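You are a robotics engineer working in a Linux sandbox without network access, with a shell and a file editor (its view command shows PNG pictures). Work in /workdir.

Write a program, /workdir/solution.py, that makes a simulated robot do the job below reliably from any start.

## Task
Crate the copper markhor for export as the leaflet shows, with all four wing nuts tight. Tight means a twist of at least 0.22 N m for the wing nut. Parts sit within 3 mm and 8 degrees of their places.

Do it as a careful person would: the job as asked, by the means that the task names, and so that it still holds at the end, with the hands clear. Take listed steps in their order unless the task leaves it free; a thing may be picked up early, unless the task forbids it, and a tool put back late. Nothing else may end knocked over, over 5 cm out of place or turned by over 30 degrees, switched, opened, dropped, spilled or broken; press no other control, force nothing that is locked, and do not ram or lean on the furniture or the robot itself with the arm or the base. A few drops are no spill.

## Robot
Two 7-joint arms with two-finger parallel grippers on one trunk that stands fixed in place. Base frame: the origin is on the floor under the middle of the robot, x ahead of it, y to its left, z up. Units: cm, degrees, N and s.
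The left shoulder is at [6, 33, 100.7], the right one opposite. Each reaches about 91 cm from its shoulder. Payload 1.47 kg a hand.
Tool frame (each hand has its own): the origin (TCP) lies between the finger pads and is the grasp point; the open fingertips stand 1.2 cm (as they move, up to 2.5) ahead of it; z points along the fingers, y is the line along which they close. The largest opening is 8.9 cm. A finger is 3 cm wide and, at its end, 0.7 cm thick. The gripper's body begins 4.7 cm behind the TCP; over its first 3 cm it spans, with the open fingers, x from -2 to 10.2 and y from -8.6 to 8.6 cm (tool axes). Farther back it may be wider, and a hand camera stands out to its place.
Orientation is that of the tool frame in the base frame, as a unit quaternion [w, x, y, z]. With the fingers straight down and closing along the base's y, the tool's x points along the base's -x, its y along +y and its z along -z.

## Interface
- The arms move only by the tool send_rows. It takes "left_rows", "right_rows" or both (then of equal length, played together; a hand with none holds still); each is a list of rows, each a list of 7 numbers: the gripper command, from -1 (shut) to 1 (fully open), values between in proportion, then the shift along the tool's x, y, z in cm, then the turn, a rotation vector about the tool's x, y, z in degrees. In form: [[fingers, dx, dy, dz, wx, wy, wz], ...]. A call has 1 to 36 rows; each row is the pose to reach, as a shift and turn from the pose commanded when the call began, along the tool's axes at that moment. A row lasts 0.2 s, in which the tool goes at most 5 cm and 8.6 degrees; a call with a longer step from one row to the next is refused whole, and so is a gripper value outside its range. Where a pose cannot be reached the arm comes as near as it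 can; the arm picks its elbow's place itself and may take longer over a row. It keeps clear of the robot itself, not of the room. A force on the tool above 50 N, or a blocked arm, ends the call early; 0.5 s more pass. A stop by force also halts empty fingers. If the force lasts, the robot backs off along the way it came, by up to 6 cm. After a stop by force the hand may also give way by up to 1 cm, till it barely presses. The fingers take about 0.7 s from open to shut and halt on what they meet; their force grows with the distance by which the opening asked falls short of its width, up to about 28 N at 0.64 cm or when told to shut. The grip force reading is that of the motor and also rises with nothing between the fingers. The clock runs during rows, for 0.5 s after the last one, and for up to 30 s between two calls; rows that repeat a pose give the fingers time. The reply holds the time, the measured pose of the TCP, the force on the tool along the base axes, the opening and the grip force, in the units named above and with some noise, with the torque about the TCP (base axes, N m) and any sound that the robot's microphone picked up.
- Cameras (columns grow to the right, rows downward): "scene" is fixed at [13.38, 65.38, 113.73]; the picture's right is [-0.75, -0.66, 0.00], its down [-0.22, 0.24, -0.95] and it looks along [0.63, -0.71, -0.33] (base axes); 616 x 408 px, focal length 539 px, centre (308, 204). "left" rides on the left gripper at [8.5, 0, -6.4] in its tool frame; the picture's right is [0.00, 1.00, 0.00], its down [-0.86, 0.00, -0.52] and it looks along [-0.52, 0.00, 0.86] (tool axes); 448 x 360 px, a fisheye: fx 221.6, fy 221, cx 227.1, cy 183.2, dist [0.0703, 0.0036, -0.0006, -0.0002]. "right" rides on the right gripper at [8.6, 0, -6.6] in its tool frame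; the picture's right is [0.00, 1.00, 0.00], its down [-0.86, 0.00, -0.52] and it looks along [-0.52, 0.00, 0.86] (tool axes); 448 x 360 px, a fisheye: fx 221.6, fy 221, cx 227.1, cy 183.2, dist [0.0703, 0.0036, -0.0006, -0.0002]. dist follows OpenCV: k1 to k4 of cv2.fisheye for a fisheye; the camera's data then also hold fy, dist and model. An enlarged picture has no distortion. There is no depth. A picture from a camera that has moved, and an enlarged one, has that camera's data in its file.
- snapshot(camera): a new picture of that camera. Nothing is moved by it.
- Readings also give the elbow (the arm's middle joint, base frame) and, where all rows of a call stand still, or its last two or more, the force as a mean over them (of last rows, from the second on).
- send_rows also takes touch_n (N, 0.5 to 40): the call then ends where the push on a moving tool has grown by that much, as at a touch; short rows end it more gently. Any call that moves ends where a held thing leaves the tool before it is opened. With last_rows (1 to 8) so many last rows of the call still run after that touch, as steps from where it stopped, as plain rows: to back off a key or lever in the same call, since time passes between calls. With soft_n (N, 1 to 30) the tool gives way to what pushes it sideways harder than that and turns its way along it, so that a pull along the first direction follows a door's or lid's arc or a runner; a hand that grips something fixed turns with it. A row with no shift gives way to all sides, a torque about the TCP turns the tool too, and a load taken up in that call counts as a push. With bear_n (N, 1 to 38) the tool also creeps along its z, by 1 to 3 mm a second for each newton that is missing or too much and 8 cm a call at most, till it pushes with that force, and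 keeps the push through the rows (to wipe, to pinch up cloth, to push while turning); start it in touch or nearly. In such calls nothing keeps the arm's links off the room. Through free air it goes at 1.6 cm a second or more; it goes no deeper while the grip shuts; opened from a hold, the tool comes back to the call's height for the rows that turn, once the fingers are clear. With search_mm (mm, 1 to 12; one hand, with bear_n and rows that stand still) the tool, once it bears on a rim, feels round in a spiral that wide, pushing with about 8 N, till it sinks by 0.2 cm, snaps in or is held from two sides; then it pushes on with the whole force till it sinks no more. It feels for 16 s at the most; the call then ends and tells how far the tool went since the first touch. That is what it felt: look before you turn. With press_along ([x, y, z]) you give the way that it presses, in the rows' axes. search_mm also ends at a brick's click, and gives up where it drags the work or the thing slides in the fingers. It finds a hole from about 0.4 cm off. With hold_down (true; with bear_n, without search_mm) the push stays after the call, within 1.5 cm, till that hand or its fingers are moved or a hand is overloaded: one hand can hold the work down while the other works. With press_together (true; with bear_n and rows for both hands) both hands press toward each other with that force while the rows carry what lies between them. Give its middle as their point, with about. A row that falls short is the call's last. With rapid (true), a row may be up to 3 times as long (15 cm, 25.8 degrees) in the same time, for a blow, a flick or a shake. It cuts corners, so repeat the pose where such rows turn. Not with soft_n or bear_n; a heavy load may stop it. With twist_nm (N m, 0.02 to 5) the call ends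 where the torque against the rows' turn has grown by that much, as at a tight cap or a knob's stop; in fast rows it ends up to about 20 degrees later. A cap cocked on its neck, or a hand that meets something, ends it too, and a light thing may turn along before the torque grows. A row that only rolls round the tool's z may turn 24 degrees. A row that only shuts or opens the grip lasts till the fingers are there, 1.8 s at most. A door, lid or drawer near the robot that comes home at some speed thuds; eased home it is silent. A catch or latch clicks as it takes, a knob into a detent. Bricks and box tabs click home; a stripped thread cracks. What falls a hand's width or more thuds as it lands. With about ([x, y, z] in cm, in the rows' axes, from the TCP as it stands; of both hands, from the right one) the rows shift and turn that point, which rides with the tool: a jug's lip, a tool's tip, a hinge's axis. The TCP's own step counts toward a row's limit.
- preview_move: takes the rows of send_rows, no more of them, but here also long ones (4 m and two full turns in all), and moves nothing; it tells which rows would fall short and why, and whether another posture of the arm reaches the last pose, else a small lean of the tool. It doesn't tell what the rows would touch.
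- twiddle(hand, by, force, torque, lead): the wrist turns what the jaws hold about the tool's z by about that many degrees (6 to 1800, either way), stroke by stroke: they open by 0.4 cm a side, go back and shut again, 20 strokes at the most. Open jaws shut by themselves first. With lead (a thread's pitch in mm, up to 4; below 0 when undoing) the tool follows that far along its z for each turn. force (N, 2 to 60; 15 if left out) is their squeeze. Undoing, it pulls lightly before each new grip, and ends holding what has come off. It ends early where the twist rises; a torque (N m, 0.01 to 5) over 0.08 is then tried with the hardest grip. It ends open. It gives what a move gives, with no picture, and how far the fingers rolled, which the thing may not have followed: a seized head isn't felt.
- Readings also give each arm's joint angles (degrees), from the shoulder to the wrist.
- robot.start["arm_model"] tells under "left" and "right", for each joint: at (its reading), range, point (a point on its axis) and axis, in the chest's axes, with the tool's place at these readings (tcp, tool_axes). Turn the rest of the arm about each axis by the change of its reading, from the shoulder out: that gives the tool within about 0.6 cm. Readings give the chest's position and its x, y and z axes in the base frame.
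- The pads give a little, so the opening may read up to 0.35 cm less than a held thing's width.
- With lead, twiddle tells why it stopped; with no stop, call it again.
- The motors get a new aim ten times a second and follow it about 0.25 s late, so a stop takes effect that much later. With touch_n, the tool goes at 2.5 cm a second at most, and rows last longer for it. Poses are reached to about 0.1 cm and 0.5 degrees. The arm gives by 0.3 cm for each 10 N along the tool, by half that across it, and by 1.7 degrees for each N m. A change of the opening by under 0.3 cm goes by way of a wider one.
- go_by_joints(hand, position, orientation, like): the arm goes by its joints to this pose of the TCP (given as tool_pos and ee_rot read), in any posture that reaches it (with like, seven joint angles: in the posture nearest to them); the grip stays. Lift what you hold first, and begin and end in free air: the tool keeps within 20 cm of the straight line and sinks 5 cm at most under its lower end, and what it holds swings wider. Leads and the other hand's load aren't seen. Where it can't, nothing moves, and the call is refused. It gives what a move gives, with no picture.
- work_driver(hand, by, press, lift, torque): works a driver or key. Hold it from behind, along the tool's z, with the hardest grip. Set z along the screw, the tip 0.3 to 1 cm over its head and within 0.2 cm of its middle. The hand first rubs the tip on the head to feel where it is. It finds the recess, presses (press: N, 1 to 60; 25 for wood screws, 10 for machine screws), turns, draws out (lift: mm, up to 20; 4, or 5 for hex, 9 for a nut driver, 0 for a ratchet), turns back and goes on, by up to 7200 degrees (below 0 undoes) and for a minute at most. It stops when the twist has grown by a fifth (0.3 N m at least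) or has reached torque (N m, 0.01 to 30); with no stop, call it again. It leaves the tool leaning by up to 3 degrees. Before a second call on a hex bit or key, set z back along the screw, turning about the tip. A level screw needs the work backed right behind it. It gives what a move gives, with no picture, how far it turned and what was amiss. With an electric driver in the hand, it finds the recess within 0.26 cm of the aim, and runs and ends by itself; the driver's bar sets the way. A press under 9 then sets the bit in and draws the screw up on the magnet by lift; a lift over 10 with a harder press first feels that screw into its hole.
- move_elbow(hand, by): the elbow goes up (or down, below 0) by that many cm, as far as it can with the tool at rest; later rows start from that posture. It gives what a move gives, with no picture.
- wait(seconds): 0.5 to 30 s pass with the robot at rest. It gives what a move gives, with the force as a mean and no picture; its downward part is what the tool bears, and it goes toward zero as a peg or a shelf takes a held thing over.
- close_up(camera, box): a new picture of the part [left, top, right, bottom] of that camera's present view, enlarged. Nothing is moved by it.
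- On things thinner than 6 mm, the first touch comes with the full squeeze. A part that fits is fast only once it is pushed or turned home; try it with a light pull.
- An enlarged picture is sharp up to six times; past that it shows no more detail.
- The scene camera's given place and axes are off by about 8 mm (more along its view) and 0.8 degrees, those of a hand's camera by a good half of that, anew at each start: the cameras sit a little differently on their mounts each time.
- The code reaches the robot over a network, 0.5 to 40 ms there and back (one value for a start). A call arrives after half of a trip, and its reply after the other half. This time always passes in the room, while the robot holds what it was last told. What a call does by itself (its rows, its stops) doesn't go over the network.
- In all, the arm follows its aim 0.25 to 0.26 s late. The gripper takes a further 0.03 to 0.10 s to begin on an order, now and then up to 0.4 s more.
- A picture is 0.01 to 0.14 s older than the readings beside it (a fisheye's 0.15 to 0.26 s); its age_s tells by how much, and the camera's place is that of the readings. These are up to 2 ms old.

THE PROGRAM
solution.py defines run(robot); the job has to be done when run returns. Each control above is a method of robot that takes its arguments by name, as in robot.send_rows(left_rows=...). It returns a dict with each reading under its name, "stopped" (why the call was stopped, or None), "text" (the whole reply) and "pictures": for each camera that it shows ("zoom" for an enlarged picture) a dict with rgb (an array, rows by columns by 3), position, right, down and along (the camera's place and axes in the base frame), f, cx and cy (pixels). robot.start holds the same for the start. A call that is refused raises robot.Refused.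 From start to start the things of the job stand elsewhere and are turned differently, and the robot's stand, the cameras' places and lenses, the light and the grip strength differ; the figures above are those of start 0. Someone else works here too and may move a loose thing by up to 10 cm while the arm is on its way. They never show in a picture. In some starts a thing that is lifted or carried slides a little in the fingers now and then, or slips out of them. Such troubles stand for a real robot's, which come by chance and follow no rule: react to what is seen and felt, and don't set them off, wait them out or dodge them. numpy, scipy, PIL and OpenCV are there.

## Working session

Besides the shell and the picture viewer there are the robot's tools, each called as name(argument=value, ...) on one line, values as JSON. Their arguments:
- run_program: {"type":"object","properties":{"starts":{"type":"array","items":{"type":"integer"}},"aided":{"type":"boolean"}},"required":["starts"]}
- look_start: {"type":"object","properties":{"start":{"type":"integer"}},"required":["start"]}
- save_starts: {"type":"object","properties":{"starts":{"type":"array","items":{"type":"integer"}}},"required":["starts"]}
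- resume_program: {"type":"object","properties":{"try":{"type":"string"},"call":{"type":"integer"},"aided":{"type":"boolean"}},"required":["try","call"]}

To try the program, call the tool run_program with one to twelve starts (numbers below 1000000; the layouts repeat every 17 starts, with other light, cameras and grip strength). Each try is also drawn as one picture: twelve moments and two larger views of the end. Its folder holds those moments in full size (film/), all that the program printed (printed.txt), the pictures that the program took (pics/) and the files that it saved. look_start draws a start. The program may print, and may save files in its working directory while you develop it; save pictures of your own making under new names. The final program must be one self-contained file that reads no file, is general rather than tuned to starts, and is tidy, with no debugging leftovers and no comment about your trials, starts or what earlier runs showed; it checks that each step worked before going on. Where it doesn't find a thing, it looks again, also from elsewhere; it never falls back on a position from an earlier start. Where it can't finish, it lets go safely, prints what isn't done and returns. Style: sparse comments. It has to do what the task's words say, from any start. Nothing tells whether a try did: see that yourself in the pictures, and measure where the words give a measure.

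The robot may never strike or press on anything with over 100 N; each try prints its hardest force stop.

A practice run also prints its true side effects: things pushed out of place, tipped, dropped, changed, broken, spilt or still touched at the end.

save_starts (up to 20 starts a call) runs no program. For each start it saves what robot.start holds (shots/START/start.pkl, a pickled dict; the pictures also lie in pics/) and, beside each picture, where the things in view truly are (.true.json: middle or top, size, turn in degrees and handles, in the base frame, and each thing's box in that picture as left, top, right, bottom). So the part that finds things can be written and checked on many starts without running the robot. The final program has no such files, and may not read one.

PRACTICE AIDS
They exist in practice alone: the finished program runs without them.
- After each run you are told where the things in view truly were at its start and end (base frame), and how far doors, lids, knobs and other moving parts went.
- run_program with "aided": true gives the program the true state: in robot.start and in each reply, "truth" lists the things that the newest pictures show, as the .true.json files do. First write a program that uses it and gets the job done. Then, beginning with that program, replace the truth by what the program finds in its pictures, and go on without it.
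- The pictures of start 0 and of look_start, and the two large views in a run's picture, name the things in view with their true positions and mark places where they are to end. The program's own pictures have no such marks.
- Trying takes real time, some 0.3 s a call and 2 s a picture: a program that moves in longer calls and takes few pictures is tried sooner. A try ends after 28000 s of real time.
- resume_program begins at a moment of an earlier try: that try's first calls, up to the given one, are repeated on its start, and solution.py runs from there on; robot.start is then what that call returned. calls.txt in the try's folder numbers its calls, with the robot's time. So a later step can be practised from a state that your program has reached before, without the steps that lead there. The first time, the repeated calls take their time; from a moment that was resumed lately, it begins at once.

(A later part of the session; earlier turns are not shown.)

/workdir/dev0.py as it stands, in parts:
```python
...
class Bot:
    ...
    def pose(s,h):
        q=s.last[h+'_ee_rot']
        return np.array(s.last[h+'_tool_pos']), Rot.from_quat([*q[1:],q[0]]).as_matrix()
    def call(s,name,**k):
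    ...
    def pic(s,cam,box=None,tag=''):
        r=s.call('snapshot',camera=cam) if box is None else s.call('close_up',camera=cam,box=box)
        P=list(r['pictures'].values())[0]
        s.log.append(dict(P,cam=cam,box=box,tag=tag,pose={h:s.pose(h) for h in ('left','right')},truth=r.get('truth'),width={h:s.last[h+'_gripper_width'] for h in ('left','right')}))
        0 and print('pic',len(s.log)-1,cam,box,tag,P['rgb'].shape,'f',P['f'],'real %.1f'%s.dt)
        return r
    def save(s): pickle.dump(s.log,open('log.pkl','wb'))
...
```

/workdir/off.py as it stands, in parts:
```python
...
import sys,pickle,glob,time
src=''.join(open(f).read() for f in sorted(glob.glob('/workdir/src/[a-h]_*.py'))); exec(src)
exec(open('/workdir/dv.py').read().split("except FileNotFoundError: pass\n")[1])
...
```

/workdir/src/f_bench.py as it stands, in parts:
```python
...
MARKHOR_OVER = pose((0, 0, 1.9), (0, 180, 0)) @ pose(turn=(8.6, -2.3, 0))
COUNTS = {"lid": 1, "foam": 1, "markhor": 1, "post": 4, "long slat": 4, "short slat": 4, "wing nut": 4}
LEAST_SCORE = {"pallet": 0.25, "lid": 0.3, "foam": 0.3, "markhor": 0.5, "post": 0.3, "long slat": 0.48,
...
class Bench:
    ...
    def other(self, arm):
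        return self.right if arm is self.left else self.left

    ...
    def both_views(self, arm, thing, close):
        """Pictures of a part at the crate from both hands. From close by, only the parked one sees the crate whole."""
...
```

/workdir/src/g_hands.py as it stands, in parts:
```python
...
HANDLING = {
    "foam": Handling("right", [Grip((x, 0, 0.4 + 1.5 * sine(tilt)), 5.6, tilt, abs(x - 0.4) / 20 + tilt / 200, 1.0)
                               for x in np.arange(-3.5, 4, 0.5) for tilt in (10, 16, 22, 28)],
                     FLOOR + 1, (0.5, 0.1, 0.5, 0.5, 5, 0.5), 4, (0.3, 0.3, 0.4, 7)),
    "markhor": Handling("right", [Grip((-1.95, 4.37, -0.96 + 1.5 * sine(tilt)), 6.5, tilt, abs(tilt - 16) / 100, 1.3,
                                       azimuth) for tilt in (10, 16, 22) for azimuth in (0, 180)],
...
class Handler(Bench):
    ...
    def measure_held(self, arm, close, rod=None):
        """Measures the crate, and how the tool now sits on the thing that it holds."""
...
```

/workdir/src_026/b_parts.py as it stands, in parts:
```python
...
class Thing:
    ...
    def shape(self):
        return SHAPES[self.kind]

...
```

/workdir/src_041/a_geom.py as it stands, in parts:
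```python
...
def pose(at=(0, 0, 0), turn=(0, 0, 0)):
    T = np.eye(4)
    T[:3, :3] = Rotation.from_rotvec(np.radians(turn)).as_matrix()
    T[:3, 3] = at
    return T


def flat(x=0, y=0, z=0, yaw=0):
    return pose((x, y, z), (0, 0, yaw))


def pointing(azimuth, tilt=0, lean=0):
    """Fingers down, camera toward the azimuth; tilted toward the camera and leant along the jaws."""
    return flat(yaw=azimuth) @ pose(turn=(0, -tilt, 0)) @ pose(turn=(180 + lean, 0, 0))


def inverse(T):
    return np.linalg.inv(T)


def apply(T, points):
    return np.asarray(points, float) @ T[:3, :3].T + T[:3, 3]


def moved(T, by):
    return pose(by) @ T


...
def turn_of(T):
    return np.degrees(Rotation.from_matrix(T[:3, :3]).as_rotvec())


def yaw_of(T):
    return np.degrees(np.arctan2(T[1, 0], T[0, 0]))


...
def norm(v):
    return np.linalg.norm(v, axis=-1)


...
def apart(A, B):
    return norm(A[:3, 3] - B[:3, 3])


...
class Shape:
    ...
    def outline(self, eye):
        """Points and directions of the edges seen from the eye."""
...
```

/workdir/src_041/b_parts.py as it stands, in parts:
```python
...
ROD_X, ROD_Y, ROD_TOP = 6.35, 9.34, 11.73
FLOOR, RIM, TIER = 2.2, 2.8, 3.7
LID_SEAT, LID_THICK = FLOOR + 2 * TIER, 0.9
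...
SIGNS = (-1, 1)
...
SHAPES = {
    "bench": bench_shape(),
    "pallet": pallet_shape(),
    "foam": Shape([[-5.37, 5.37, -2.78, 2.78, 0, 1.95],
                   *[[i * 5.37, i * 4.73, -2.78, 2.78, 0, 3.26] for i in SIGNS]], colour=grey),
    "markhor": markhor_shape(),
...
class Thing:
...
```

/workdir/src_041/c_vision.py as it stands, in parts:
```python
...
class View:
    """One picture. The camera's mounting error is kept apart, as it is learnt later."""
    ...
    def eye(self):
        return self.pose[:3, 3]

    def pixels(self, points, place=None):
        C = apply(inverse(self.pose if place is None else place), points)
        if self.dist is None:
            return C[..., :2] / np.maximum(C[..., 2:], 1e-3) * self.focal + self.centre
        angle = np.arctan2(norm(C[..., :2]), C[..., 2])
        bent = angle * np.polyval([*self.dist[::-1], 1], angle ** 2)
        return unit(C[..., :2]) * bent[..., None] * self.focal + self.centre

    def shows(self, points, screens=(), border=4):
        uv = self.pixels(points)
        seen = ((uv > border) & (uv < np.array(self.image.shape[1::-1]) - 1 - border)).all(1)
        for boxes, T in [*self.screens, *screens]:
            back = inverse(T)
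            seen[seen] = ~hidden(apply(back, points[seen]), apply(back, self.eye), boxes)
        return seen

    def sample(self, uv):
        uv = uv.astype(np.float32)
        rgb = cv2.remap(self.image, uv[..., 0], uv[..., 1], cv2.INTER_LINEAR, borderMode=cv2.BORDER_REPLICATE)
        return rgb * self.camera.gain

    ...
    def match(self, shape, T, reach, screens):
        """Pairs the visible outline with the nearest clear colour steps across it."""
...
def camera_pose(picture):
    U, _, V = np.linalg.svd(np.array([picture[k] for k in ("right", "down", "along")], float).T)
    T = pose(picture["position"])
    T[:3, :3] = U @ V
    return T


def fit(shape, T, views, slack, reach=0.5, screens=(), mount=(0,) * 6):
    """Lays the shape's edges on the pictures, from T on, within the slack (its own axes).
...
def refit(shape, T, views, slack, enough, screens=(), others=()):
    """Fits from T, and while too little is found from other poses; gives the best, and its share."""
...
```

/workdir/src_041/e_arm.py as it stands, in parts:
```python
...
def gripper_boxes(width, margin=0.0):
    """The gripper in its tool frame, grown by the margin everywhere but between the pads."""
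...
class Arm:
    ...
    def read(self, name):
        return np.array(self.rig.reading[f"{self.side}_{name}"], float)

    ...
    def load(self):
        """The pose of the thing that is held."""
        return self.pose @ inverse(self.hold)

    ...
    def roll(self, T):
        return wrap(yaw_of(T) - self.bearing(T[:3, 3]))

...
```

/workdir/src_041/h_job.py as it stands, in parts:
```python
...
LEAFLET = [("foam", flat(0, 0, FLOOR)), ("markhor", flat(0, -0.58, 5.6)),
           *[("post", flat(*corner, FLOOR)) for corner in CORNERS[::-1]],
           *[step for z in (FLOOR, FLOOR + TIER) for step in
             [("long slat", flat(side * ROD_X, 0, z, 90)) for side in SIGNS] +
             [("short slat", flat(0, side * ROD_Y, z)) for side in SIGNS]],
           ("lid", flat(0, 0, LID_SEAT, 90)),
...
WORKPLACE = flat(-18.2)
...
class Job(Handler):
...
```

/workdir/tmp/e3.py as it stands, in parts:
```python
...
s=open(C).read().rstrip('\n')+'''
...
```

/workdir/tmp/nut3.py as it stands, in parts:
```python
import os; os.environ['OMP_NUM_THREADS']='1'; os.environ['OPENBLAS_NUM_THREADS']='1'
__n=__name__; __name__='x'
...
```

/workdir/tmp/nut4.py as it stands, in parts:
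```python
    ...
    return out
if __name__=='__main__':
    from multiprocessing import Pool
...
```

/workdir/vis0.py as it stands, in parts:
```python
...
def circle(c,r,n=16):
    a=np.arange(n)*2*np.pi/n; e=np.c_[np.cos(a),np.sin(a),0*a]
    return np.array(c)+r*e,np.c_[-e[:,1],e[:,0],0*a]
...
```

```bash
cd /workdir && cat > tmp/rp.py <<'E'
import sys,pickle,glob,time,json,os
from PIL import Image
src=''.join(open(f).read() for f in sorted(glob.glob('/workdir/src/[a-h]_*.py'))); exec(src)
np.set_printoptions(precision=2,suppress=True,linewidth=200)
def fm(x):
    if isinstance(x,np.ndarray) and x.shape==(4,4): return f'<{x[:3,3]}|{np.round(turn_of(x),1)}>'
    return f'{x:.2f}' if isinstance(x,float) else str(x)
VERB=[True]
def note(*a): VERB[0] and print(*map(fm,a))
SH=[]
def show(view,kind,T,screens=(),tag=''):
    sh=SHAPES[kind] if isinstance(kind,str) else kind
    im=np.clip(view.image*1.5,0,255).astype(np.uint8).copy()
    l,_=sh.outline(apply(inverse(T),view.eye)); p=apply(T,l); ok=view.shows(p,screens)
    for u,o in zip(view.pixels(p),ok):
        if o: cv2.circle(im,(int(round(u[0])),int(round(u[1]))),1,(255,0,0),-1)
    SH.append(im)
def sheet(name,cols=3):
    h=max(i.shape[0] for i in SH); w=max(i.shape[1] for i in SH); M=np.zeros((h*((len(SH)+cols-1)//cols),w*cols,3),np.uint8)
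    for k,i in enumerate(SH): M[k//cols*h:k//cols*h+i.shape[0],k%cols*w:k%cols*w+i.shape[1]]=i
    Image.fromarray(M).save(name)
class Rp:
    def __init__(s,n,run='043'):
        s.dir=f'/workdir/runs/{run}_start{n}/pics/'
        class R: start=pickle.load(open(f'/workdir/shots/{n}/start.pkl','rb')); Refused=KeyError
        s.job=job=Job(R); job.rig.reading=dict(R.start); job.rig.rest=lambda:None
        s.fs={int(os.path.basename(f).split('_')[0]):f for f in glob.glob(s.dir+'*.png')}
        zs=[k for k in sorted(s.fs) if 'zoom' in s.fs[k]]
        s.q=[]
        for arm in job.rig.arms.values(): arm.camera.take=(lambda arm: lambda points=None: s.view(arm,s.q.pop(0)))(arm)
        Ts=[]
        for arm,ks in (job.right,zs[:4]),(job.left,zs[4:8]):
            views=[]
            for k in ks: s.put(arm,k,8.88); s.park(job.other(arm)); views.append(s.view(arm,k))
            T=flat(75.5,-5,74)
            for reach in 1.3,0.4: T,sh=fit(SHAPES['pallet'],T,views,(1,1,1,0,0,2),reach,mount=(0.6,0.6,1,0.6,0.6,0.6))
            deck = apply(T, np.dstack([*np.mgrid[-4:5, -6:7], np.full((9, 13), FLOOR)]))
            arm.camera.gain=arm.camera.gain*np.float32([185,158,98])/np.median(views[0].sample(views[0].pixels(deck)).reshape(-1,3),0)
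            note('cal',arm.side,T,sh,arm.camera.error); Ts.append(T)
        job.home=job.crate=Ts[0]; job.table=Ts[0][2,3]; job.left.offset=(Ts[0]-Ts[1])[:3,3]
    def pic(s,k):
        p=json.load(open(s.fs[k][:-4]+'.json')); p['rgb']=np.array(Image.open(s.fs[k]).convert('RGB')); return p
    def setpose(s,arm,T,w):
        r=s.job.rig.reading; r[arm.side+'_tool_pos']=T[:3,3]; r[arm.side+'_ee_rot']=np.roll(Rotation.from_matrix(T[:3,:3]).as_quat(),1); r[arm.side+'_gripper_width']=w
    def put(s,arm,k,w): s.setpose(arm,camera_pose(json.load(open(s.fs[k][:-4]+'.json')))@inverse(arm.camera.mount),w)
    def park(s,arm): s.setpose(arm,moved(pointing(125*arm.sign,-35),arm.shoulder+[32,0,0]),8.88)
    def view(s,arm,k):
        v=View(s.pic(k),arm.camera,[(gripper_boxes(a.width,0.2),a.pose) for a in s.job.rig.arms.values()]); v.given=moved(v.given,arm.offset); return v
    def built(s,n):
        s.job.built=[]
        for kind,place in LEAFLET[:n]:
            t=Thing(kind,s.job.crate@place); t.place=place; s.job.built.append(t)
E
cat > tmp/rp1.py <<'E'
exec(open('/workdir/tmp/rp.py').read())
r=Rp(402); job=r.job; job.crate=job.home@WORKPLACE; r.built(10); arm=job.left
g=HANDLING['long slat'].grips; g=min(g,key=lambda g:g.cost)
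arm.held,arm.clasp,arm.hold=Thing('long slat',np.eye(4)),g,g.hold
place=flat(-ROD_X,0,FLOOR+TIER,-90)
for ks,close in ((478,479,480,481),False),((487,488,489),True),((496,497,498,499),False):
    r.put(job.left,ks[-2],0.55); r.put(job.right,ks[-1],8.88); r.q=list(ks)
    job.measure_held(arm,close); print('HOLD off',fm(inverse(g.hold)@arm.hold),'slat',fm(inverse(job.crate@place)@arm.load))
sheet('/workdir/tmp/rp1.png',4)
E
time python3 tmp/rp1.py
```

```text
cal right <[75.47 -4.97 73.81]|[0.  0.  0.2]> [0.93 0.93 0.94 0.97] <[-0.76 -0.11  0.4 ]|[0.3 0.1 0.2]>
cal left <[75.58 -5.   73.89]|[ 0.   0.  -0.2]> [0.95 0.92 0.92 0.96] <[-0.19 -0.72 -0.88]|[-0.2  0.4  0. ]>
   shares [0.72]
crate left 0.72 <[57.05 -5.07 73.87]|[0.  0.  0.9]>
   shares [0.74]
crate right 0.74 <[56.98 -5.22 74.03]|[-0.2 -0.3  1.1]>
   shares [0.79 0.56]
sight long slat 0.74 <[1.75 0.15 1.69]|[-2.   2.9 -1.5]>
HOLD off <[-1.88  0.15  1.52]|[ 2.   2.9 -1.5]> slat <[1.16 0.19 6.19]|[-1.8  3.1 -1.3]>
   shares [0.47]
crate right 0.83 <[56.87 -4.56 73.87]|[ 0.   0.  -0.6]>
   shares [0.86 0.61]
sight long slat 0.72 <[-0.3   0.14  0.19]|[-1.   2.8 -0.9]>
HOLD off <[-1.7   0.12  1.53]|[ 1.   5.7 -0.9]> slat <[0.86 0.38 3.98]|[ 1.7 -0.9  1.5]>
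   shares [0.34]
crate left 0.71 <[55.88 -4.21 73.85]|[0.  0.  3.6]>
   shares [0.82]
crate right 0.82 <[55.7  -4.42 74.07]|[-0.1 -0.1  3.9]>
   shares [0.92 0.5 ]
sight long slat 0.77 <[0.01 0.19 0.72]|[-1.4 -3.9 -0.7]>
HOLD off <[-1.59  0.18  2.5 ]|[ 1.4  1.8 -0.6]> slat <[-0.27  1.08  5.2 ]|[-0.5 -5.  -3.9]>
real	0m2.962s
user	0m4.573s
sys	0m0.120s
```

View /workdir/tmp/rp1.png

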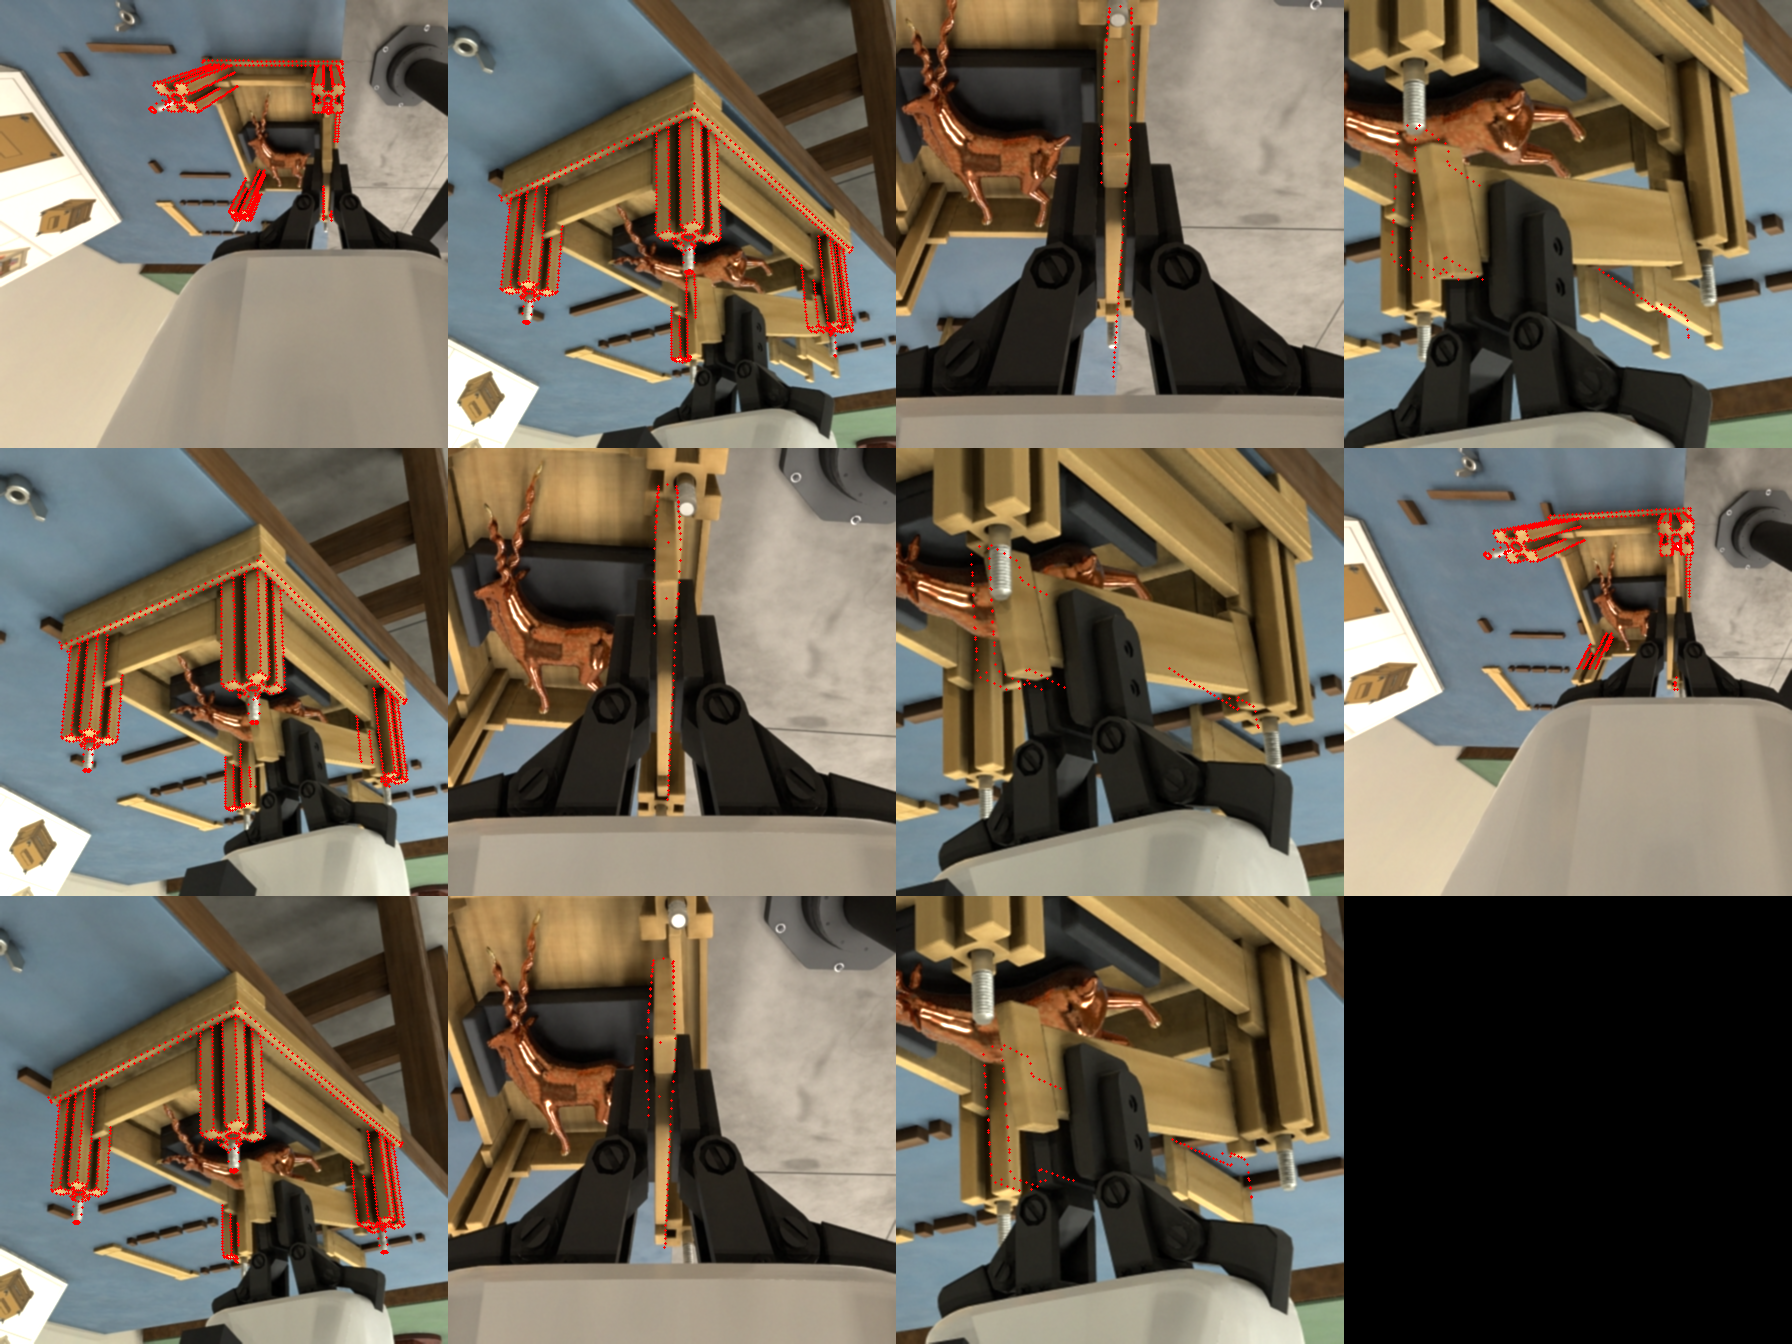

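```bash
cd /workdir && python3 - <<'E'
import glob,re,numpy as np
from collections import defaultdict
D=defaultdict(list)
for f in sorted(glob.glob('runs/03[4-9]_*/notes.txt')+glob.glob('runs/040_*/notes.txt')):
    L=open(f).read().split('\n')
    for i,l in enumerate(L):
        m=re.match(r'(\d+) sight ([a-z ]+) ([\d.]+) <([^|]*)\|([^>]*)>',l)
        if m and m[2]!='wing nut':
            t=np.array(m[4].split(),float); r=np.array(m[5].split(),float)
            D[m[2]].append(1)
            if np.linalg.norm(t)>0.8 or np.linalg.norm(r)>9: print(f[5:-10],l,'|',L[i-1].split('shares')[-1])
print({k:len(v) for k,v in D.items()})
E
```

```text
034_start14 612 sight long slat 0.65 <-0.40 0.71 0.69|1.2 1.1 -0.8> |  [0.40 0.87]
034_start14 619 sight long slat 0.76 <-0.21 0.83 0.20|0.5 0.4 -1.7> |  [0.36 0.92]
034_start14 626 sight long slat 0.79 <-0.17 0.84 -0.02|-0.1 0.6 -2.1> |  [0.53 0.74]
034_start14 639 sight long slat 0.79 <-0.19 0.78 0.15|0.4 -1.0 -1.6> |  [0.59 0.82]
034_start14 646 sight long slat 0.78 <-0.01 0.94 0.09|0.2 0.1 -2.5> |  [0.31 0.86]
034_start14 653 sight long slat 0.73 <-0.00 0.82 -0.03|0.2 0.0 -1.9> |  [0.47 0.68]
034_start14 660 sight long slat 0.90 <0.95 -0.02 3.15|0.6 -1.1 0.1> |  [0.35 0.86]
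038_start102 444 sight long slat 0.82 <-0.73 -0.09 0.79|1.3 3.7 0.2> |  [0.86 0.79]
039_start201 387 sight short slat 0.94 <-1.20 0.04 0.29|0.1 5.5 0.3> |  [0.76 0.63]
039_start202 543 sight long slat 0.98 <-0.83 -0.03 0.68|1.1 3.5 -0.2> |  [1.00 0.96]
039_start205 616 sight long slat 0.71 <-0.39 0.10 0.75|0.7 3.6 -0.0> |  [0.89 0.56]
039_start207 459 sight short slat 0.77 <0.89 0.22 0.03|0.5 0.0 -0.6> |  [0.62 0.69]
039_start210 380 sight long slat 0.94 <0.43 -0.02 -0.81|-0.6 -8.0 0.1> |  [0.65 0.48]
039_start210 445 sight short slat 0.79 <-0.16 -0.04 -1.18|0.7 -14.9 0.1> |  [0.88 0.38]
040_start300 472 sight long slat 0.78 <1.36 -0.11 -0.37|-0.2 -11.6 0.2> |  [0.80 0.55]
040_start300 486 sight long slat 0.80 <-0.94 -0.06 -0.09|0.4 0.0 0.0> |  [0.67 0.95]
040_start301 453 sight long slat 0.91 <-0.92 -0.02 0.73|1.3 6.5 0.4> |  [0.90 0.92]
040_start304 332 sight long slat 0.87 <0.26 0.11 -1.21|0.1 -5.8 0.1> |  [0.84 0.52]
040_start304 568 sight short slat 0.84 <0.37 0.60 -1.11|2.1 -3.7 -0.6> |  [0.67 0.39]
040_start304 574 sight short slat 0.87 <-0.61 -0.05 0.73|0.2 7.2 -0.3> |  [0.97 0.78]
{'foam': 93, 'markhor': 129, 'post': 313, 'long slat': 526, 'short slat': 510, 'lid': 115}
```

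save_starts(starts=[400,401,403,404,405,406,407,408,409,411])

```text
shots/400: start.pkl, pics/000_scene.true.json, pics/000_right.true.json, pics/000_left.true.json
shots/401: start.pkl, pics/000_scene.true.json, pics/000_right.true.json, pics/000_left.true.json
shots/403: start.pkl, pics/000_scene.true.json, pics/000_right.true.json, pics/000_left.true.json
shots/404: start.pkl, pics/000_scene.true.json, pics/000_right.true.json, pics/000_left.true.json
shots/405: start.pkl, pics/000_scene.true.json, pics/000_right.true.json, pics/000_left.true.json
shots/406: start.pkl, pics/000_scene.true.json, pics/000_right.true.json, pics/000_left.true.json
shots/407: start.pkl, pics/000_scene.true.json, pics/000_right.true.json, pics/000_left.true.json
shots/408: start.pkl, pics/000_scene.true.json, pics/000_right.true.json, pics/000_left.true.json
shots/409: start.pkl, pics/000_scene.true.json, pics/000_right.true.json, pics/000_left.true.json
shots/411: start.pkl, pics/000_scene.true.json, pics/000_right.true.json, pics/000_left.true.json
```

```bash
cd /workdir && cat > tmp/rp2.py <<'E'
import os; os.environ['OMP_NUM_THREADS']=os.environ['OPENBLAS_NUM_THREADS']='1'
exec(open('/workdir/tmp/rp.py').read())
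cv2.setNumThreads(1)
VERB[0]=False
def show(*a,**k): pass
def cases(n):
    r=Rp(n); job=r.job
    P={k:tuple(json.load(open(f[:-4]+'.json')).get('position',())) for k,f in r.fs.items() if os.path.exists(f[:-4]+'.json')}
    near=lambda a,b: norm(np.subtract(P[a],P[b]))<0.1
    done=set()
    for k in sorted(P):
        if not(all(k+i in P for i in range(4)) and near(k,k+2) and near(k+1,k+3) and not near(k,k+1)): continue
        arm=job.left if P[k+1][1]<0 else job.right
        r.put(arm,k,0.55); r.put(job.other(arm),k+1,8.88); crate=job.home@WORKPLACE
        for i,(kind,place) in enumerate(LEAFLET):
            if 'slat' not in kind or i in done or (i>=10 and i-4 not in done) or (i>=10 and len(done)<4): continue
            for t in 0,180:
                hov=crate@flat(*place[:2,3],LID_SEAT+0.8,yaw_of(place)+t); h=inverse(hov)@arm.pose
                g=min(HANDLING[kind].grips,key=lambda g:apart(g.hold,h))
                d=inverse(g.hold)@h
                if norm(d[:2,3])<0.8 and abs(d[2,3])<0.3 and norm(turn_of(d))<4 and i not in done:
                    done.add(i); job.crate=crate; r.built(i); thing=Thing(kind,np.eye(4))
                    arm.held,arm.clasp,arm.hold=thing,g,g.hold; thing.pose=arm.load; r.q=list(range(k,k+4))
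                    views=job.both_views(arm,thing,False)
                    hov=job.crate@flat(*place[:2,3],LID_SEAT+0.8,yaw_of(place)+t); h=inverse(hov)@arm.pose
                    g=min(HANDLING[kind].grips,key=lambda g:apart(g.hold,h)); arm.clasp,arm.hold=g,g.hold; thing.pose=arm.load
                    yield n,k,i,job,arm,thing,views
                    break
            else: continue
            break
if __name__=='__main__':
  for n in map(int,sys.argv[1:]):
    for n,k,i,job,arm,thing,views in cases(n):
        screens=job.screens(thing.pose,thing); slack=HANDLING[thing.kind].slack
        T,sh=fit(thing.shape,thing.pose,views,slack,0.6,screens)
        cnt=lambda T:[len((v.match(thing.shape,T,0.1,screens) or [[]])[0]) for v in views]
        pitched=[arm.pose@pose(turn=(0,s*p,0))@inverse(arm.hold) for p in (5,10,16,24) for s in SIGNS]
        out=f'{n} {k} {i} {thing.kind[:5]} {sh} {cnt(T)} {fm(inverse(thing.pose)@T)}'
        if np.sqrt(sh.min()*sh.max())<=0.7:
            T2,s2=refit(thing.shape,thing.pose,views,slack,0.7,screens,pitched); out+=f'  ==> {s2:.2f} {cnt(T2)} {fm(inverse(thing.pose)@T2)}'
        print(out,flush=True)
E
time (timeout 100 python3 tmp/rp2.py 400 401 402 403 404 405 > tmp/o1.txt 2>&1 & timeout 100 python3 tmp/rp2.py 406 407 408 409 410 411 > tmp/o2.txt 2>&1; wait); cat tmp/o1.txt tmp/o2.txt | tr -s ' '
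```

```text
400 351 6 long [0.96 0.88] [128, 134] <[-0.12 0.03 0.32]|[0.4 0.1 0. ]>
400 388 7 long [0.98 0.85] [187, 192] <[0.07 0.03 0.36]|[-0.4 -0.4 -0.2]>
400 429 8 short [0.9 0.92] [186, 154] <[-0.49 0.01 0.14]|[-0.1 -0.5 0. ]>
400 463 9 short [0.97 0.72] [140, 156] <[0.13 0.04 0.16]|[ 0.3 -0.2 -0.3]>
400 479 13 short [0.84 0.49] [83, 109] <[-0.57 0.25 -0.08]|[ 0.7 -1. 0.2]> ==> 0.71 [75, 84] <[ 0.48 -0.1 0.46]|[-0.6 6.4 -0. ]>
400 498 10 long [0.96 0.91] [131, 148] <[-0.03 0.04 0.08]|[ 0.4 0.8 -0. ]>
400 533 11 long [0.98 0.85] [190, 194] <[-0.14 0.03 0.16]|[-0.2 -0.3 -0.2]>
400 632 12 short [0.93 0.94] [186, 155] <[-0.1 0.01 0.09]|[-0.1 -0.3 -0. ]>
401 383 6 long [0.96 0.88] [222, 171] <[ 0.08 -0.11 0.19]|[0.5 0.8 0.2]>
401 418 7 long [0.97 0.77] [165, 192] <[-0.13 -0.13 0.06]|[ 0.2 -0.6 0.2]>
401 454 8 short [0.99 0.88] [134, 155] <[ 0.15 -0.12 0.04]|[ 0.4 -0.5 0.4]>
401 489 9 short [0.99 0.9 ] [129, 154] <[ 0.13 -0.12 0.1 ]|[ 0.2 -0.3 0.2]>
401 505 13 short [0.82 0.56] [95, 115] <[ 0.86 0.33 -0.48]|[-0.3 -0.7 0.5]> ==> 0.68 [95, 115] <[ 0.86 0.33 -0.48]|[-0.3 -0.7 0.5]>
401 524 10 long [0.89 0.96] [219, 173] <[-0.02 -0.09 0.24]|[1.1 0.6 0.2]>
401 557 11 long [0.93 0.84] [161, 178] <[ 0.11 -0.13 0.58]|[ 0.3 -0.6 0.2]>
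401 591 12 short [0.98 0.88] [134, 154] <[ 0.05 -0.12 0.12]|[ 0.3 -0.6 0.3]>
402 341 6 long [0.95 0.78] [131, 182] <[-0.13 0.07 -0.08]|[ 0. 0.2 -0.1]>
402 373 7 long [0.95 0.98] [120, 194] <[ 0. -0.01 0.11]|[-1.9 -0.3 0. ]>
402 408 8 short [0.92 0.86] [107, 153] <[-0.09 0.06 0.15]|[-0.4 -0.7 -0.1]>
402 442 9 short [0.94 0.75] [101, 153] <[0.03 0.06 0.06]|[-0.4 -0.5 -0.2]>
402 458 13 short [0.73 0.52] [95, 106] <[ 0.69 -0.23 -0.39]|[-0.6 1.4 -0.2]> ==> 0.67 [67, 82] <[-1.16 0.56 0.19]|[1.2 4.9 1.8]>
402 478 10 long [0.8 0.55] [142, 129] <[ 1. -0.04 0.71]|[-1.1 0.4 0.3]> ==> 0.75 [97, 108] <[1.22 0.17 1.69]|[-1.7 3.2 -1.5]>
403 343 6 long [0.93 0.87] [119, 148] <[-0.03 0.15 0.24]|[ 0.4 0.4 -0.1]>
403 377 7 long [0.89 0.96] [112, 198] <[0.27 0.01 0.28]|[-2.3 -0.2 0. ]>
403 412 8 short [0.94 0.92] [94, 154] <[0.02 0.1 0.04]|[-0.2 -1. 0.2]>
403 463 9 short [0.98 0.85] [96, 153] <[0.05 0.11 0.28]|[-0.4 -0. 0.1]>
403 498 10 long [0.93 0.83] [119, 187] <[ 0.17 0.13 -0.21]|[ 0.1 -3.3 0.1]>
403 551 11 long [0.96 0.96] [113, 198] <[0.18 0.03 0.16]|[-1.8 0.1 0.1]>
403 586 12 short [0.92 0.88] [99, 152] <[0.07 0.13 0.2 ]|[ 0. -0.8 0.1]>
403 619 13 short [0.97 0.86] [97, 153] <[-0.2 0.11 0.06]|[-0.2 -0.2 0.1]>
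404 334 6 long [0.98 0.86] [121, 173] <[0.2 0.05 0.17]|[ 0.3 -0.5 0.3]>
404 368 7 long [0.98 0.97] [124, 205] <[ 0.3 -0. 0.19]|[-0.9 -0.2 0.2]>
404 405 8 short [0.97 0.89] [115, 152] <[-0.27 0.06 -0.06]|[ 0.2 -0.8 0.3]>
404 439 9 short [1. 0.8] [112, 152] <[0.01 0.06 0.14]|[-0.2 -0.6 0.3]>
404 453 13 short [0.78 0.49] [95, 136] <[ 0.85 0.47 -0.77]|[-1.9 -1.2 1.4]> ==> 0.68 [85, 86] <[0.47 0.09 0.08]|[-6.9 8. 1.3]>
404 471 10 long [0.94 0.9 ] [130, 195] <[-0.06 0.1 -0.05]|[ 1. -0.3 0.1]>
404 503 11 long [0.99 0.91] [120, 199] <[0.12 0.01 0.14]|[-0.7 0. 0.3]>
404 538 12 short [0.98 0.9 ] [115, 151] <[-0.08 0.04 0.09]|[-0.2 -0.8 0.4]>
405 488 6 long [0.95 0.94] [104, 177] <[ 0.09 0.13 -0.23]|[ 1.4 -1.8 0. ]>
405 521 7 long [0.95 0.93] [100, 198] <[ 0.17 -0. 0.16]|[-1.9 0. 0.2]>
405 555 8 short [0.97 0.86] [98, 154] <[ 0.06 0.05 -0.01]|[-0.5 -0.6 0.4]>
405 589 9 short [0.96 0.75] [101, 153] <[-0.21 0.04 0.13]|[-0.6 -0.3 0.3]>
405 604 13 short [0.73 0.53] [89, 135] <[ 0.85 0.24 -0.51]|[-6.9 -0.5 1.5]> ==> 0.68 [52, 81] <[0.48 0.31 0.17]|[-2.4 11.6 0.7]>
405 624 10 long [0.9 0.8] [123, 177] <[-0.09 0.13 -0.09]|[ 1.2 -2.1 0.1]>
405 700 11 long [0.96 0.87] [102, 199] <[0.1 0.02 0.21]|[-1. 0.3 0.4]>
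405 733 12 short [0.93 0.92] [98, 155] <[0.13 0.09 0.15]|[ 0.3 -0. 0.1]>
406 409 6 long [0.97 0.89] [135, 181] <[-0.08 0.04 0.23]|[ 0.6 -0.5 0.3]>
406 477 8 short [0.96 0.91] [174, 151] <[-0.24 -0.04 0.1 ]|[-0.7 0.1 0.3]>
406 514 9 short [0.97 0.72] [136, 154] <[0.1 0.02 0.11]|[ 0.1 -0.7 0.2]>
406 580 7 long [0.99 0.79] [233, 205] <[ 0.11 -0.05 -0.1 ]|[-1.1 -2.9 0.2]>
406 629 12 short [0.98 0.9 ] [145, 152] <[-0.18 -0.01 0.11]|[-0.3 -0.6 0.4]>
406 663 13 short [0.98 0.84] [136, 153] <[-0. 0.03 0.06]|[ 0.2 -0.9 0.3]>
407 346 6 long [0.98 0.89] [149, 168] <[ 0.09 0.05 -0.03]|[ 0.3 -0.2 -0.3]>
407 393 7 long [0.69 0.38] [107, 115] <[-0.43 -0.47 0.14]|[ 0.6 0.2 -1.2]> ==> 0.65 [112, 118] <[-0.5 -0.6 0.13]|[-2.3 0.3 -0.4]>
407 413 8 short [0.95 0.88] [129, 153] <[0.06 0. 0.16]|[-0.3 -0.3 -0.2]>
407 448 9 short [0.99 0.66] [129, 154] <[0.32 0.01 0.28]|[-0.1 -0.8 -0.3]>
407 464 13 short [0.73 0.42] [84, 139] <[-0.33 0.2 -0.24]|[-4.2 -0.4 1. ]> ==> 0.69 [67, 82] <[-0.56 0.66 0.47]|[1.5 3. 0. ]>
407 485 10 long [0.99 0.78] [169, 199] <[ 0.32 0.05 -0.36]|[ 0.5 -4.2 -0.3]>
407 520 11 long [1. 0.86] [144, 196] <[-0.1 0.01 0.19]|[-0.6 -1.3 -0.3]>
407 555 12 short [0.95 0.85] [131, 154] <[ 0.13 -0.02 0.1 ]|[-0.5 0.6 -0.1]>
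408 372 6 long [0.97 0.86] [175, 149] <[0. 0.03 0.04]|[ 0.5 -0.7 0. ]>
408 471 7 long [1. 0.86] [132, 207] <[ 0.06 -0.04 0.08]|[-0.8 -0.1 0. ]>
408 507 8 short [0.98 0.96] [134, 152] <[-0.2 0.01 0.08]|[ 0. -0.4 0.1]>
408 540 9 short [0.99 0.79] [136, 154] <[-0. 0. 0.05]|[ 0. -0.6 0. ]>
408 558 13 short [0.55 0.53] [92, 134] <[ 0.71 0.34 -0.59]|[-2.1 -1.7 1.2]> ==> 0.73 [90, 86] <[0.73 0.57 0.1 ]|[1.1 3.5 0.5]>
408 578 10 long [0.97 0.81] [247, 172] <[ 0.13 0.06 -0.06]|[ 1. -2.2 0.1]>
408 609 11 long [0.98 0.86] [165, 194] <[0.05 0. 0.11]|[-0.3 -0.1 0. ]>
408 644 12 short [0.87 0.78] [115, 153] <[ 0.65 -0.04 0.23]|[-0.6 0.4 -0. ]>
409 338 6 long [1. 0.9] [115, 167] <[0.24 0.05 0.01]|[ 0. -0.6 0. ]>
409 374 7 long [0.92 0.86] [114, 199] <[0.17 0.03 0.13]|[-0.3 -0.3 0. ]>
409 408 8 short [0.97 0.92] [100, 153] <[-0.03 0.05 -0.13]|[0.1 0.4 0.1]>
409 481 9 short [0.96 0.86] [107, 152] <[0.15 0.03 0.13]|[-0.2 -0.9 0. ]>
409 497 13 short [0.74 0.49] [90, 118] <[ 0.32 -0.27 -0.1 ]|[-1. -1.4 0.3]> ==> 0.71 [65, 83] <[0.28 0.22 0.31]|[-7.2 10.7 1.4]>
409 517 10 long [0.97 0.88] [123, 171] <[-0.25 0.05 -0. ]|[ 0.3 -0.2 -0.1]>
409 564 11 long [0.96 0.89] [131, 205] <[ 0.4 0.04 -0.18]|[-0.4 -2.9 -0.1]>
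409 598 12 short [0.96 0.93] [99, 151] <[0.05 0.04 0.05]|[ 0. -0.6 0.1]>
410 338 6 long [1. 0.85] [107, 150] <[ 0.04 -0.06 0.17]|[0.8 0.4 0.3]>
410 388 7 long [0.96 0.85] [144, 191] <[ 0.09 -0.12 0.04]|[-0.4 -0.1 0.3]>
410 423 8 short [0.92 0.87] [91, 154] <[-0.52 -0.04 0.11]|[ 1.2 -1. 0.4]>
410 460 9 short [0.93 0.79] [103, 154] <[-0.15 -0.05 -0.07]|[ 0.6 -0.1 0.1]>
410 476 13 short [0.85 0.47] [99, 99] <[ 0.49 0.01 -0.09]|[-0. 0.2 0.4]> ==> 0.73 [50, 85] <[ 0.24 0.41 -0.03]|[ 1.9 11.6 0.5]>
410 496 10 long [0.94 0.94] [103, 145] <[-0. -0.02 0.19]|[1.8 0.5 0.3]>
410 566 12 short [0.96 0.9 ] [91, 153] <[-0.12 -0.1 -0.2 ]|[ 0.3 -0.7 0.4]>
411 400 6 long [0.78 0.93] [143, 147] <[-0.37 0.03 0.12]|[0.5 0.7 0.5]>
411 436 7 long [0.78 0.93] [144, 196] <[-0.03 -0. -0.25]|[-1. -0.1 0.2]>
411 472 8 short [0.78 0.93] [148, 152] <[-0.14 0.04 0.25]|[0.1 0. 0.1]>
411 510 9 short [0.68 0.72] [172, 153] <[0.01 0.14 0.03]|[ 0.1 -0.8 -1. ]> ==> 0.78 [171, 153] <[0.03 0.17 0.02]|[ 0.5 -0.9 -1.2]>
411 526 13 short [0.84 0.46] [87, 112] <[-0.87 0.06 -0.24]|[0.9 0.6 0.2]> ==> 0.69 [102, 110] <[ 0.93 0.06 -0.3 ]|[ 1. -2.1 0.3]>
411 544 10 long [0.77 0.85] [163, 164] <[0.12 0.05 0.15]|[ 0.6 -0.5 0.2]>
411 580 11 long [0.74 0.88] [154, 194] <[ 0.03 0.02 -0.29]|[-0.4 -1.4 0.2]>
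411 615 12 short [0.56 0.97] [168, 152] <[-0.47 0.1 -0.12]|[-1.2 -3.2 -0.5]>
real	0m30.646s
user	0m52.744s
sys	0m0.817s
```

```bash
cd /workdir && cmp solution.py final_043.py && cat > tmp/rp3.py <<'E'
__name__='x'
exec(open('/workdir/tmp/rp2.py').read())
for n,k,i,job,arm,thing,views in cases(402):
    if k!=478: continue
    g=min(HANDLING['long slat'].grips,key=lambda g:g.cost)
    print(fm(arm.hold),fm(g.hold))
    screens=job.screens(thing.pose,thing); slack=HANDLING[thing.kind].slack; T=thing.pose
    cnt=lambda T:[len((v.match(thing.shape,T,0.1,screens) or [[]])[0]) for v in views]
    pitched=[arm.pose@pose(turn=(0,s*p,0))@inverse(arm.hold) for p in (5,10,16,24) for s in SIGNS]
    dice=np.random.default_rng(0); jolts=[dice.normal(0,slack)*min(k/2,2) for k in range(16)]
    best=None
    for st in [*pitched,*(T@pose(j[:3],j[3:]) for j in jolts)]:
        s1,_=fit(thing.shape,st,views,2*np.array(slack),1.3,screens); F,sh=fit(thing.shape,s1,views,slack,0.4,screens)
        G,s2=fit(thing.shape,st,views,slack,0.6,screens)
        print(fm(inverse(T)@st),'->',sh,cnt(F),fm(inverse(T)@F),'| direct',s2,cnt(G),fm(inverse(T)@G))
        for X,s in (F,sh),(G,s2):
            if best is None or s.prod()>best[0]: best=s.prod(),X
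    break
E
time python3 tmp/rp3.py | tr -s ' '
```

```text
<[4.9 0. 4.17]|[180. 0. 0.]> <[5.4 0. 4.17]|[180. 0. 0.]>
<[-0.35 -0. 0.44]|[ 0. 5. -0.]> -> [0.89 0.64] [97, 108] <[1.22 0.17 1.69]|[-1.7 3.2 -1.5]> | direct [0.79 0.5 ] [196, 127] <[0.57 0.06 0.55]|[0.6 3.2 0.1]>
<[ 0.38 -0. -0.41]|[-0. -5. 0.]> -> [0.96 0.82] [137, 190] <[ 0.81 0.1 -0.87]|[ 0.5 -15.3 -0. ]> | direct [0.75 0.59] [167, 198] <[ 0.4 0.08 -0.74]|[ 0.1 -4.8 -0.1]>
<[-0.65 0. 0.91]|[ 0. 10. -0.]> -> [0.88 0.6 ] [98, 106] <[0.92 0.1 1.59]|[-2.7 5.6 -1.3]> | direct [0.79 0.56] [166, 106] <[-0.26 0.06 1.19]|[ 0.8 10.4 0.3]>
<[ 0.8 -0. -0.79]|[ -0. -10. 0.]> -> [0.96 0.81] [138, 190] <[ 0.81 0.1 -0.87]|[ 0.5 -15.3 -0. ]> | direct [0.94 0.75] [159, 195] <[ 0.8 0.09 -0.92]|[ 0.4 -14.2 -0.1]>
<[-0.96 0. 1.51]|[ 0. 16. -0.]> -> [0.67 0.49] [67, 85] <[1.1 0. 3.27]|[ 0.7 15.8 0.7]> | direct [0.73 0.51] [139, 109] <[-0.42 0.06 0.92]|[ 0.9 13.4 0.3]>
<[ 1.34 0. -1.19]|[ 0. -16. 0.]> -> [0.96 0.81] [136, 190] <[ 0.81 0.1 -0.86]|[ 0.4 -15.3 -0.1]> | direct [0.97 0.79] [124, 189] <[ 0.83 0.08 -0.82]|[ 0.1 -15.6 -0.1]>
<[-1.27 -0. 2.35]|[ 0. 24. -0.]> -> [0.76 0.6 ] [105, 84] <[0.37 0.07 1.2 ]|[ 1.1 20.6 0.4]> | direct [0.72 0.53] [87, 79] <[-1.69 0.04 2.11]|[ 0.8 22. 0.3]>
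<[ 2.12 0. -1.63]|[ -0. -24. 0.]> -> [0.64 0.66] [87, 163] <[ 2.1 0.66 -3.2 ]|[ -2. -26.3 -6.1]> | direct [0.77 0.46] [84, 196] <[ 2.07 0.03 -1.37]|[ -0.8 -21.7 -0.3]>
<[0. 0. 0.]|[ 0. 0. -0.]> -> [0.83 0.52] [102, 125] <[1.31 0.06 0.7 ]|[-2.2 -1.6 -1. ]> | direct [0.8 0.55] [142, 129] <[ 1. -0.04 0.71]|[-1.1 0.4 0.3]>
<[ 0.33 0.05 -0.18]|[-1.3 -1.6 0. ]> -> [0.83 0.53] [113, 118] <[ 1.29 -0.07 1.1 ]|[-3.6 -3.4 -0.5]> | direct [0.69 0.49] [114, 196] <[ 0.84 -0. -0.6 ]|[-1.8 -2.8 -0.5]>
<[-1.16 -0.02 -0.62]|[-1.5 -2.7 -0.2]> -> [0.63 0.71] [90, 100] <[-1.93 0.16 0.46]|[-2.4 -2.3 -1.9]> | direct [0.56 0.47] [118, 168] <[-2.17 0.07 -0.67]|[-0.2 -1.5 0.1]>
<[ 0.31 0.16 -0.1 ]|[ 4.1 -5. 0.4]> -> [0.96 0.82] [138, 190] <[ 0.81 0.1 -0.87]|[ 0.5 -15.3 -0. ]> | direct [0.81 0.51] [218, 179] <[1. 0.12 0.31]|[ 1.8 -6.8 0.4]>
<[ 0.9 0.02 -0.74]|[-3.7 -4.6 0.3]> -> [0.96 0.83] [136, 190] <[ 0.81 0.1 -0.87]|[ 0.4 -15.3 -0.1]> | direct [0.81 0.52] [189, 201] <[ 1.1 -0.14 -0.71]|[-3.9 -5.1 -0.6]>
<[-1.01 -0.04 -0.16]|[2.2 2.1 0.5]> -> [0.55 0.52] [149, 175] <[-2.52 0.13 -0.86]|[0.6 2. 0. ]> | direct [0.68 0.51] [171, 190] <[-1.17 0.11 -0.87]|[ 0.6 1.6 -0.1]>
<[-0.65 -0.03 0.78]|[ 6. -12.6 2.1]> -> [0.79 0.62] [156, 121] <[ 1.01 -0.55 2.02]|[ -5.5 -11.9 -1. ]> | direct [0.82 0.57] [100, 139] <[-0.13 0.09 1.6 ]|[ 3. -15.1 0.7]>
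<[1.35 0.16 0.26]|[-1.3 14.6 2.7]> -> [0.75 0.57] [87, 93] <[-0.38 0.66 0.19]|[ 0.7 13.5 0.3]> | direct [0.76 0.51] [96, 96] <[0.51 0.62 0.13]|[ 0.2 14.4 0.6]>
<[1.8 0.26 0.36]|[-4.8 -0. 0.9]> -> [0.86 0.68] [102, 116] <[1.9 0.25 1.47]|[-0. 0.8 -1.6]> | direct [0.7 0.56] [119, 118] <[0.9 0.6 0.3]|[-4.1 1.6 0. ]>
<[-1.29 0.08 0.43]|[ 2.8 -11.8 -0.9]> -> [0.77 0.62] [44, 97] <[-2.31 0.43 1.11]|[ 1.4 -16.4 -2.4]> | direct [0.6 0.49] [148, 146] <[-1.76 0.11 0.26]|[ 7.6 -12. 0.3]>
<[-0.44 -0.23 1.74]|[-2. 3.3 -0.4]> -> [0.75 0.48] [103, 60] <[-2.56 0.08 2.03]|[-3. 2.2 -0.2]> | direct [0.72 0.57] [110, 102] <[-0.36 -0.12 1.84]|[-2.4 2.8 0.5]>
<[1.58 0.26 0.63]|[-8.8 0.5 1. ]> -> [0.62 0.63] [162, 113] <[ 1.03 -0.03 1.56]|[-11.7 2.9 -0.1]> | direct [0.57 0.41] [103, 119] <[1.34 0.54 0.42]|[-10.3 0.1 0.1]>
<[ 1. -0.12 1.82]|[-5.3 -6.6 1.3]> -> [0.76 0.66] [111, 115] <[0.92 0.06 1.66]|[-4.1 -9.3 -0.9]> | direct [0.74 0.67] [173, 116] <[ 0.79 -0.11 1.55]|[-5.8 -7.7 -0.1]>
<[0.05 0.4 0.19]|[-2.5 -3.8 -1.5]> -> [0.81 0.65] [101, 115] <[0.9 0.19 1.29]|[-1.7 -7.4 -1.2]> | direct [0.68 0.57] [143, 112] <[-0.1 0.64 0.48]|[-0. -2.5 0.1]>
<[-1.28 0.13 0.58]|[ 5.2 -7.5 2.4]> -> [0.83 0.5 ] [115, 177] <[1.21 0.19 0.5 ]|[ 0.2 -12.4 -0.9]> | direct [0.8 0.5] [206, 170] <[-0.63 0.09 0.14]|[ 1.5 -6.9 0.3]>
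<[-0.29 0.31 -0.43]|[-2.9 2.5 1.4]> -> [0.89 0.57] [108, 118] <[1.27 0.08 0.82]|[-2. -2.6 -1.1]> | direct [0.69 0.6 ] [154, 142] <[-0.05 0.64 -0.22]|[0.4 2. 0.2]>
real	0m7.110s
user	0m6.833s
sys	0m0.148s
```

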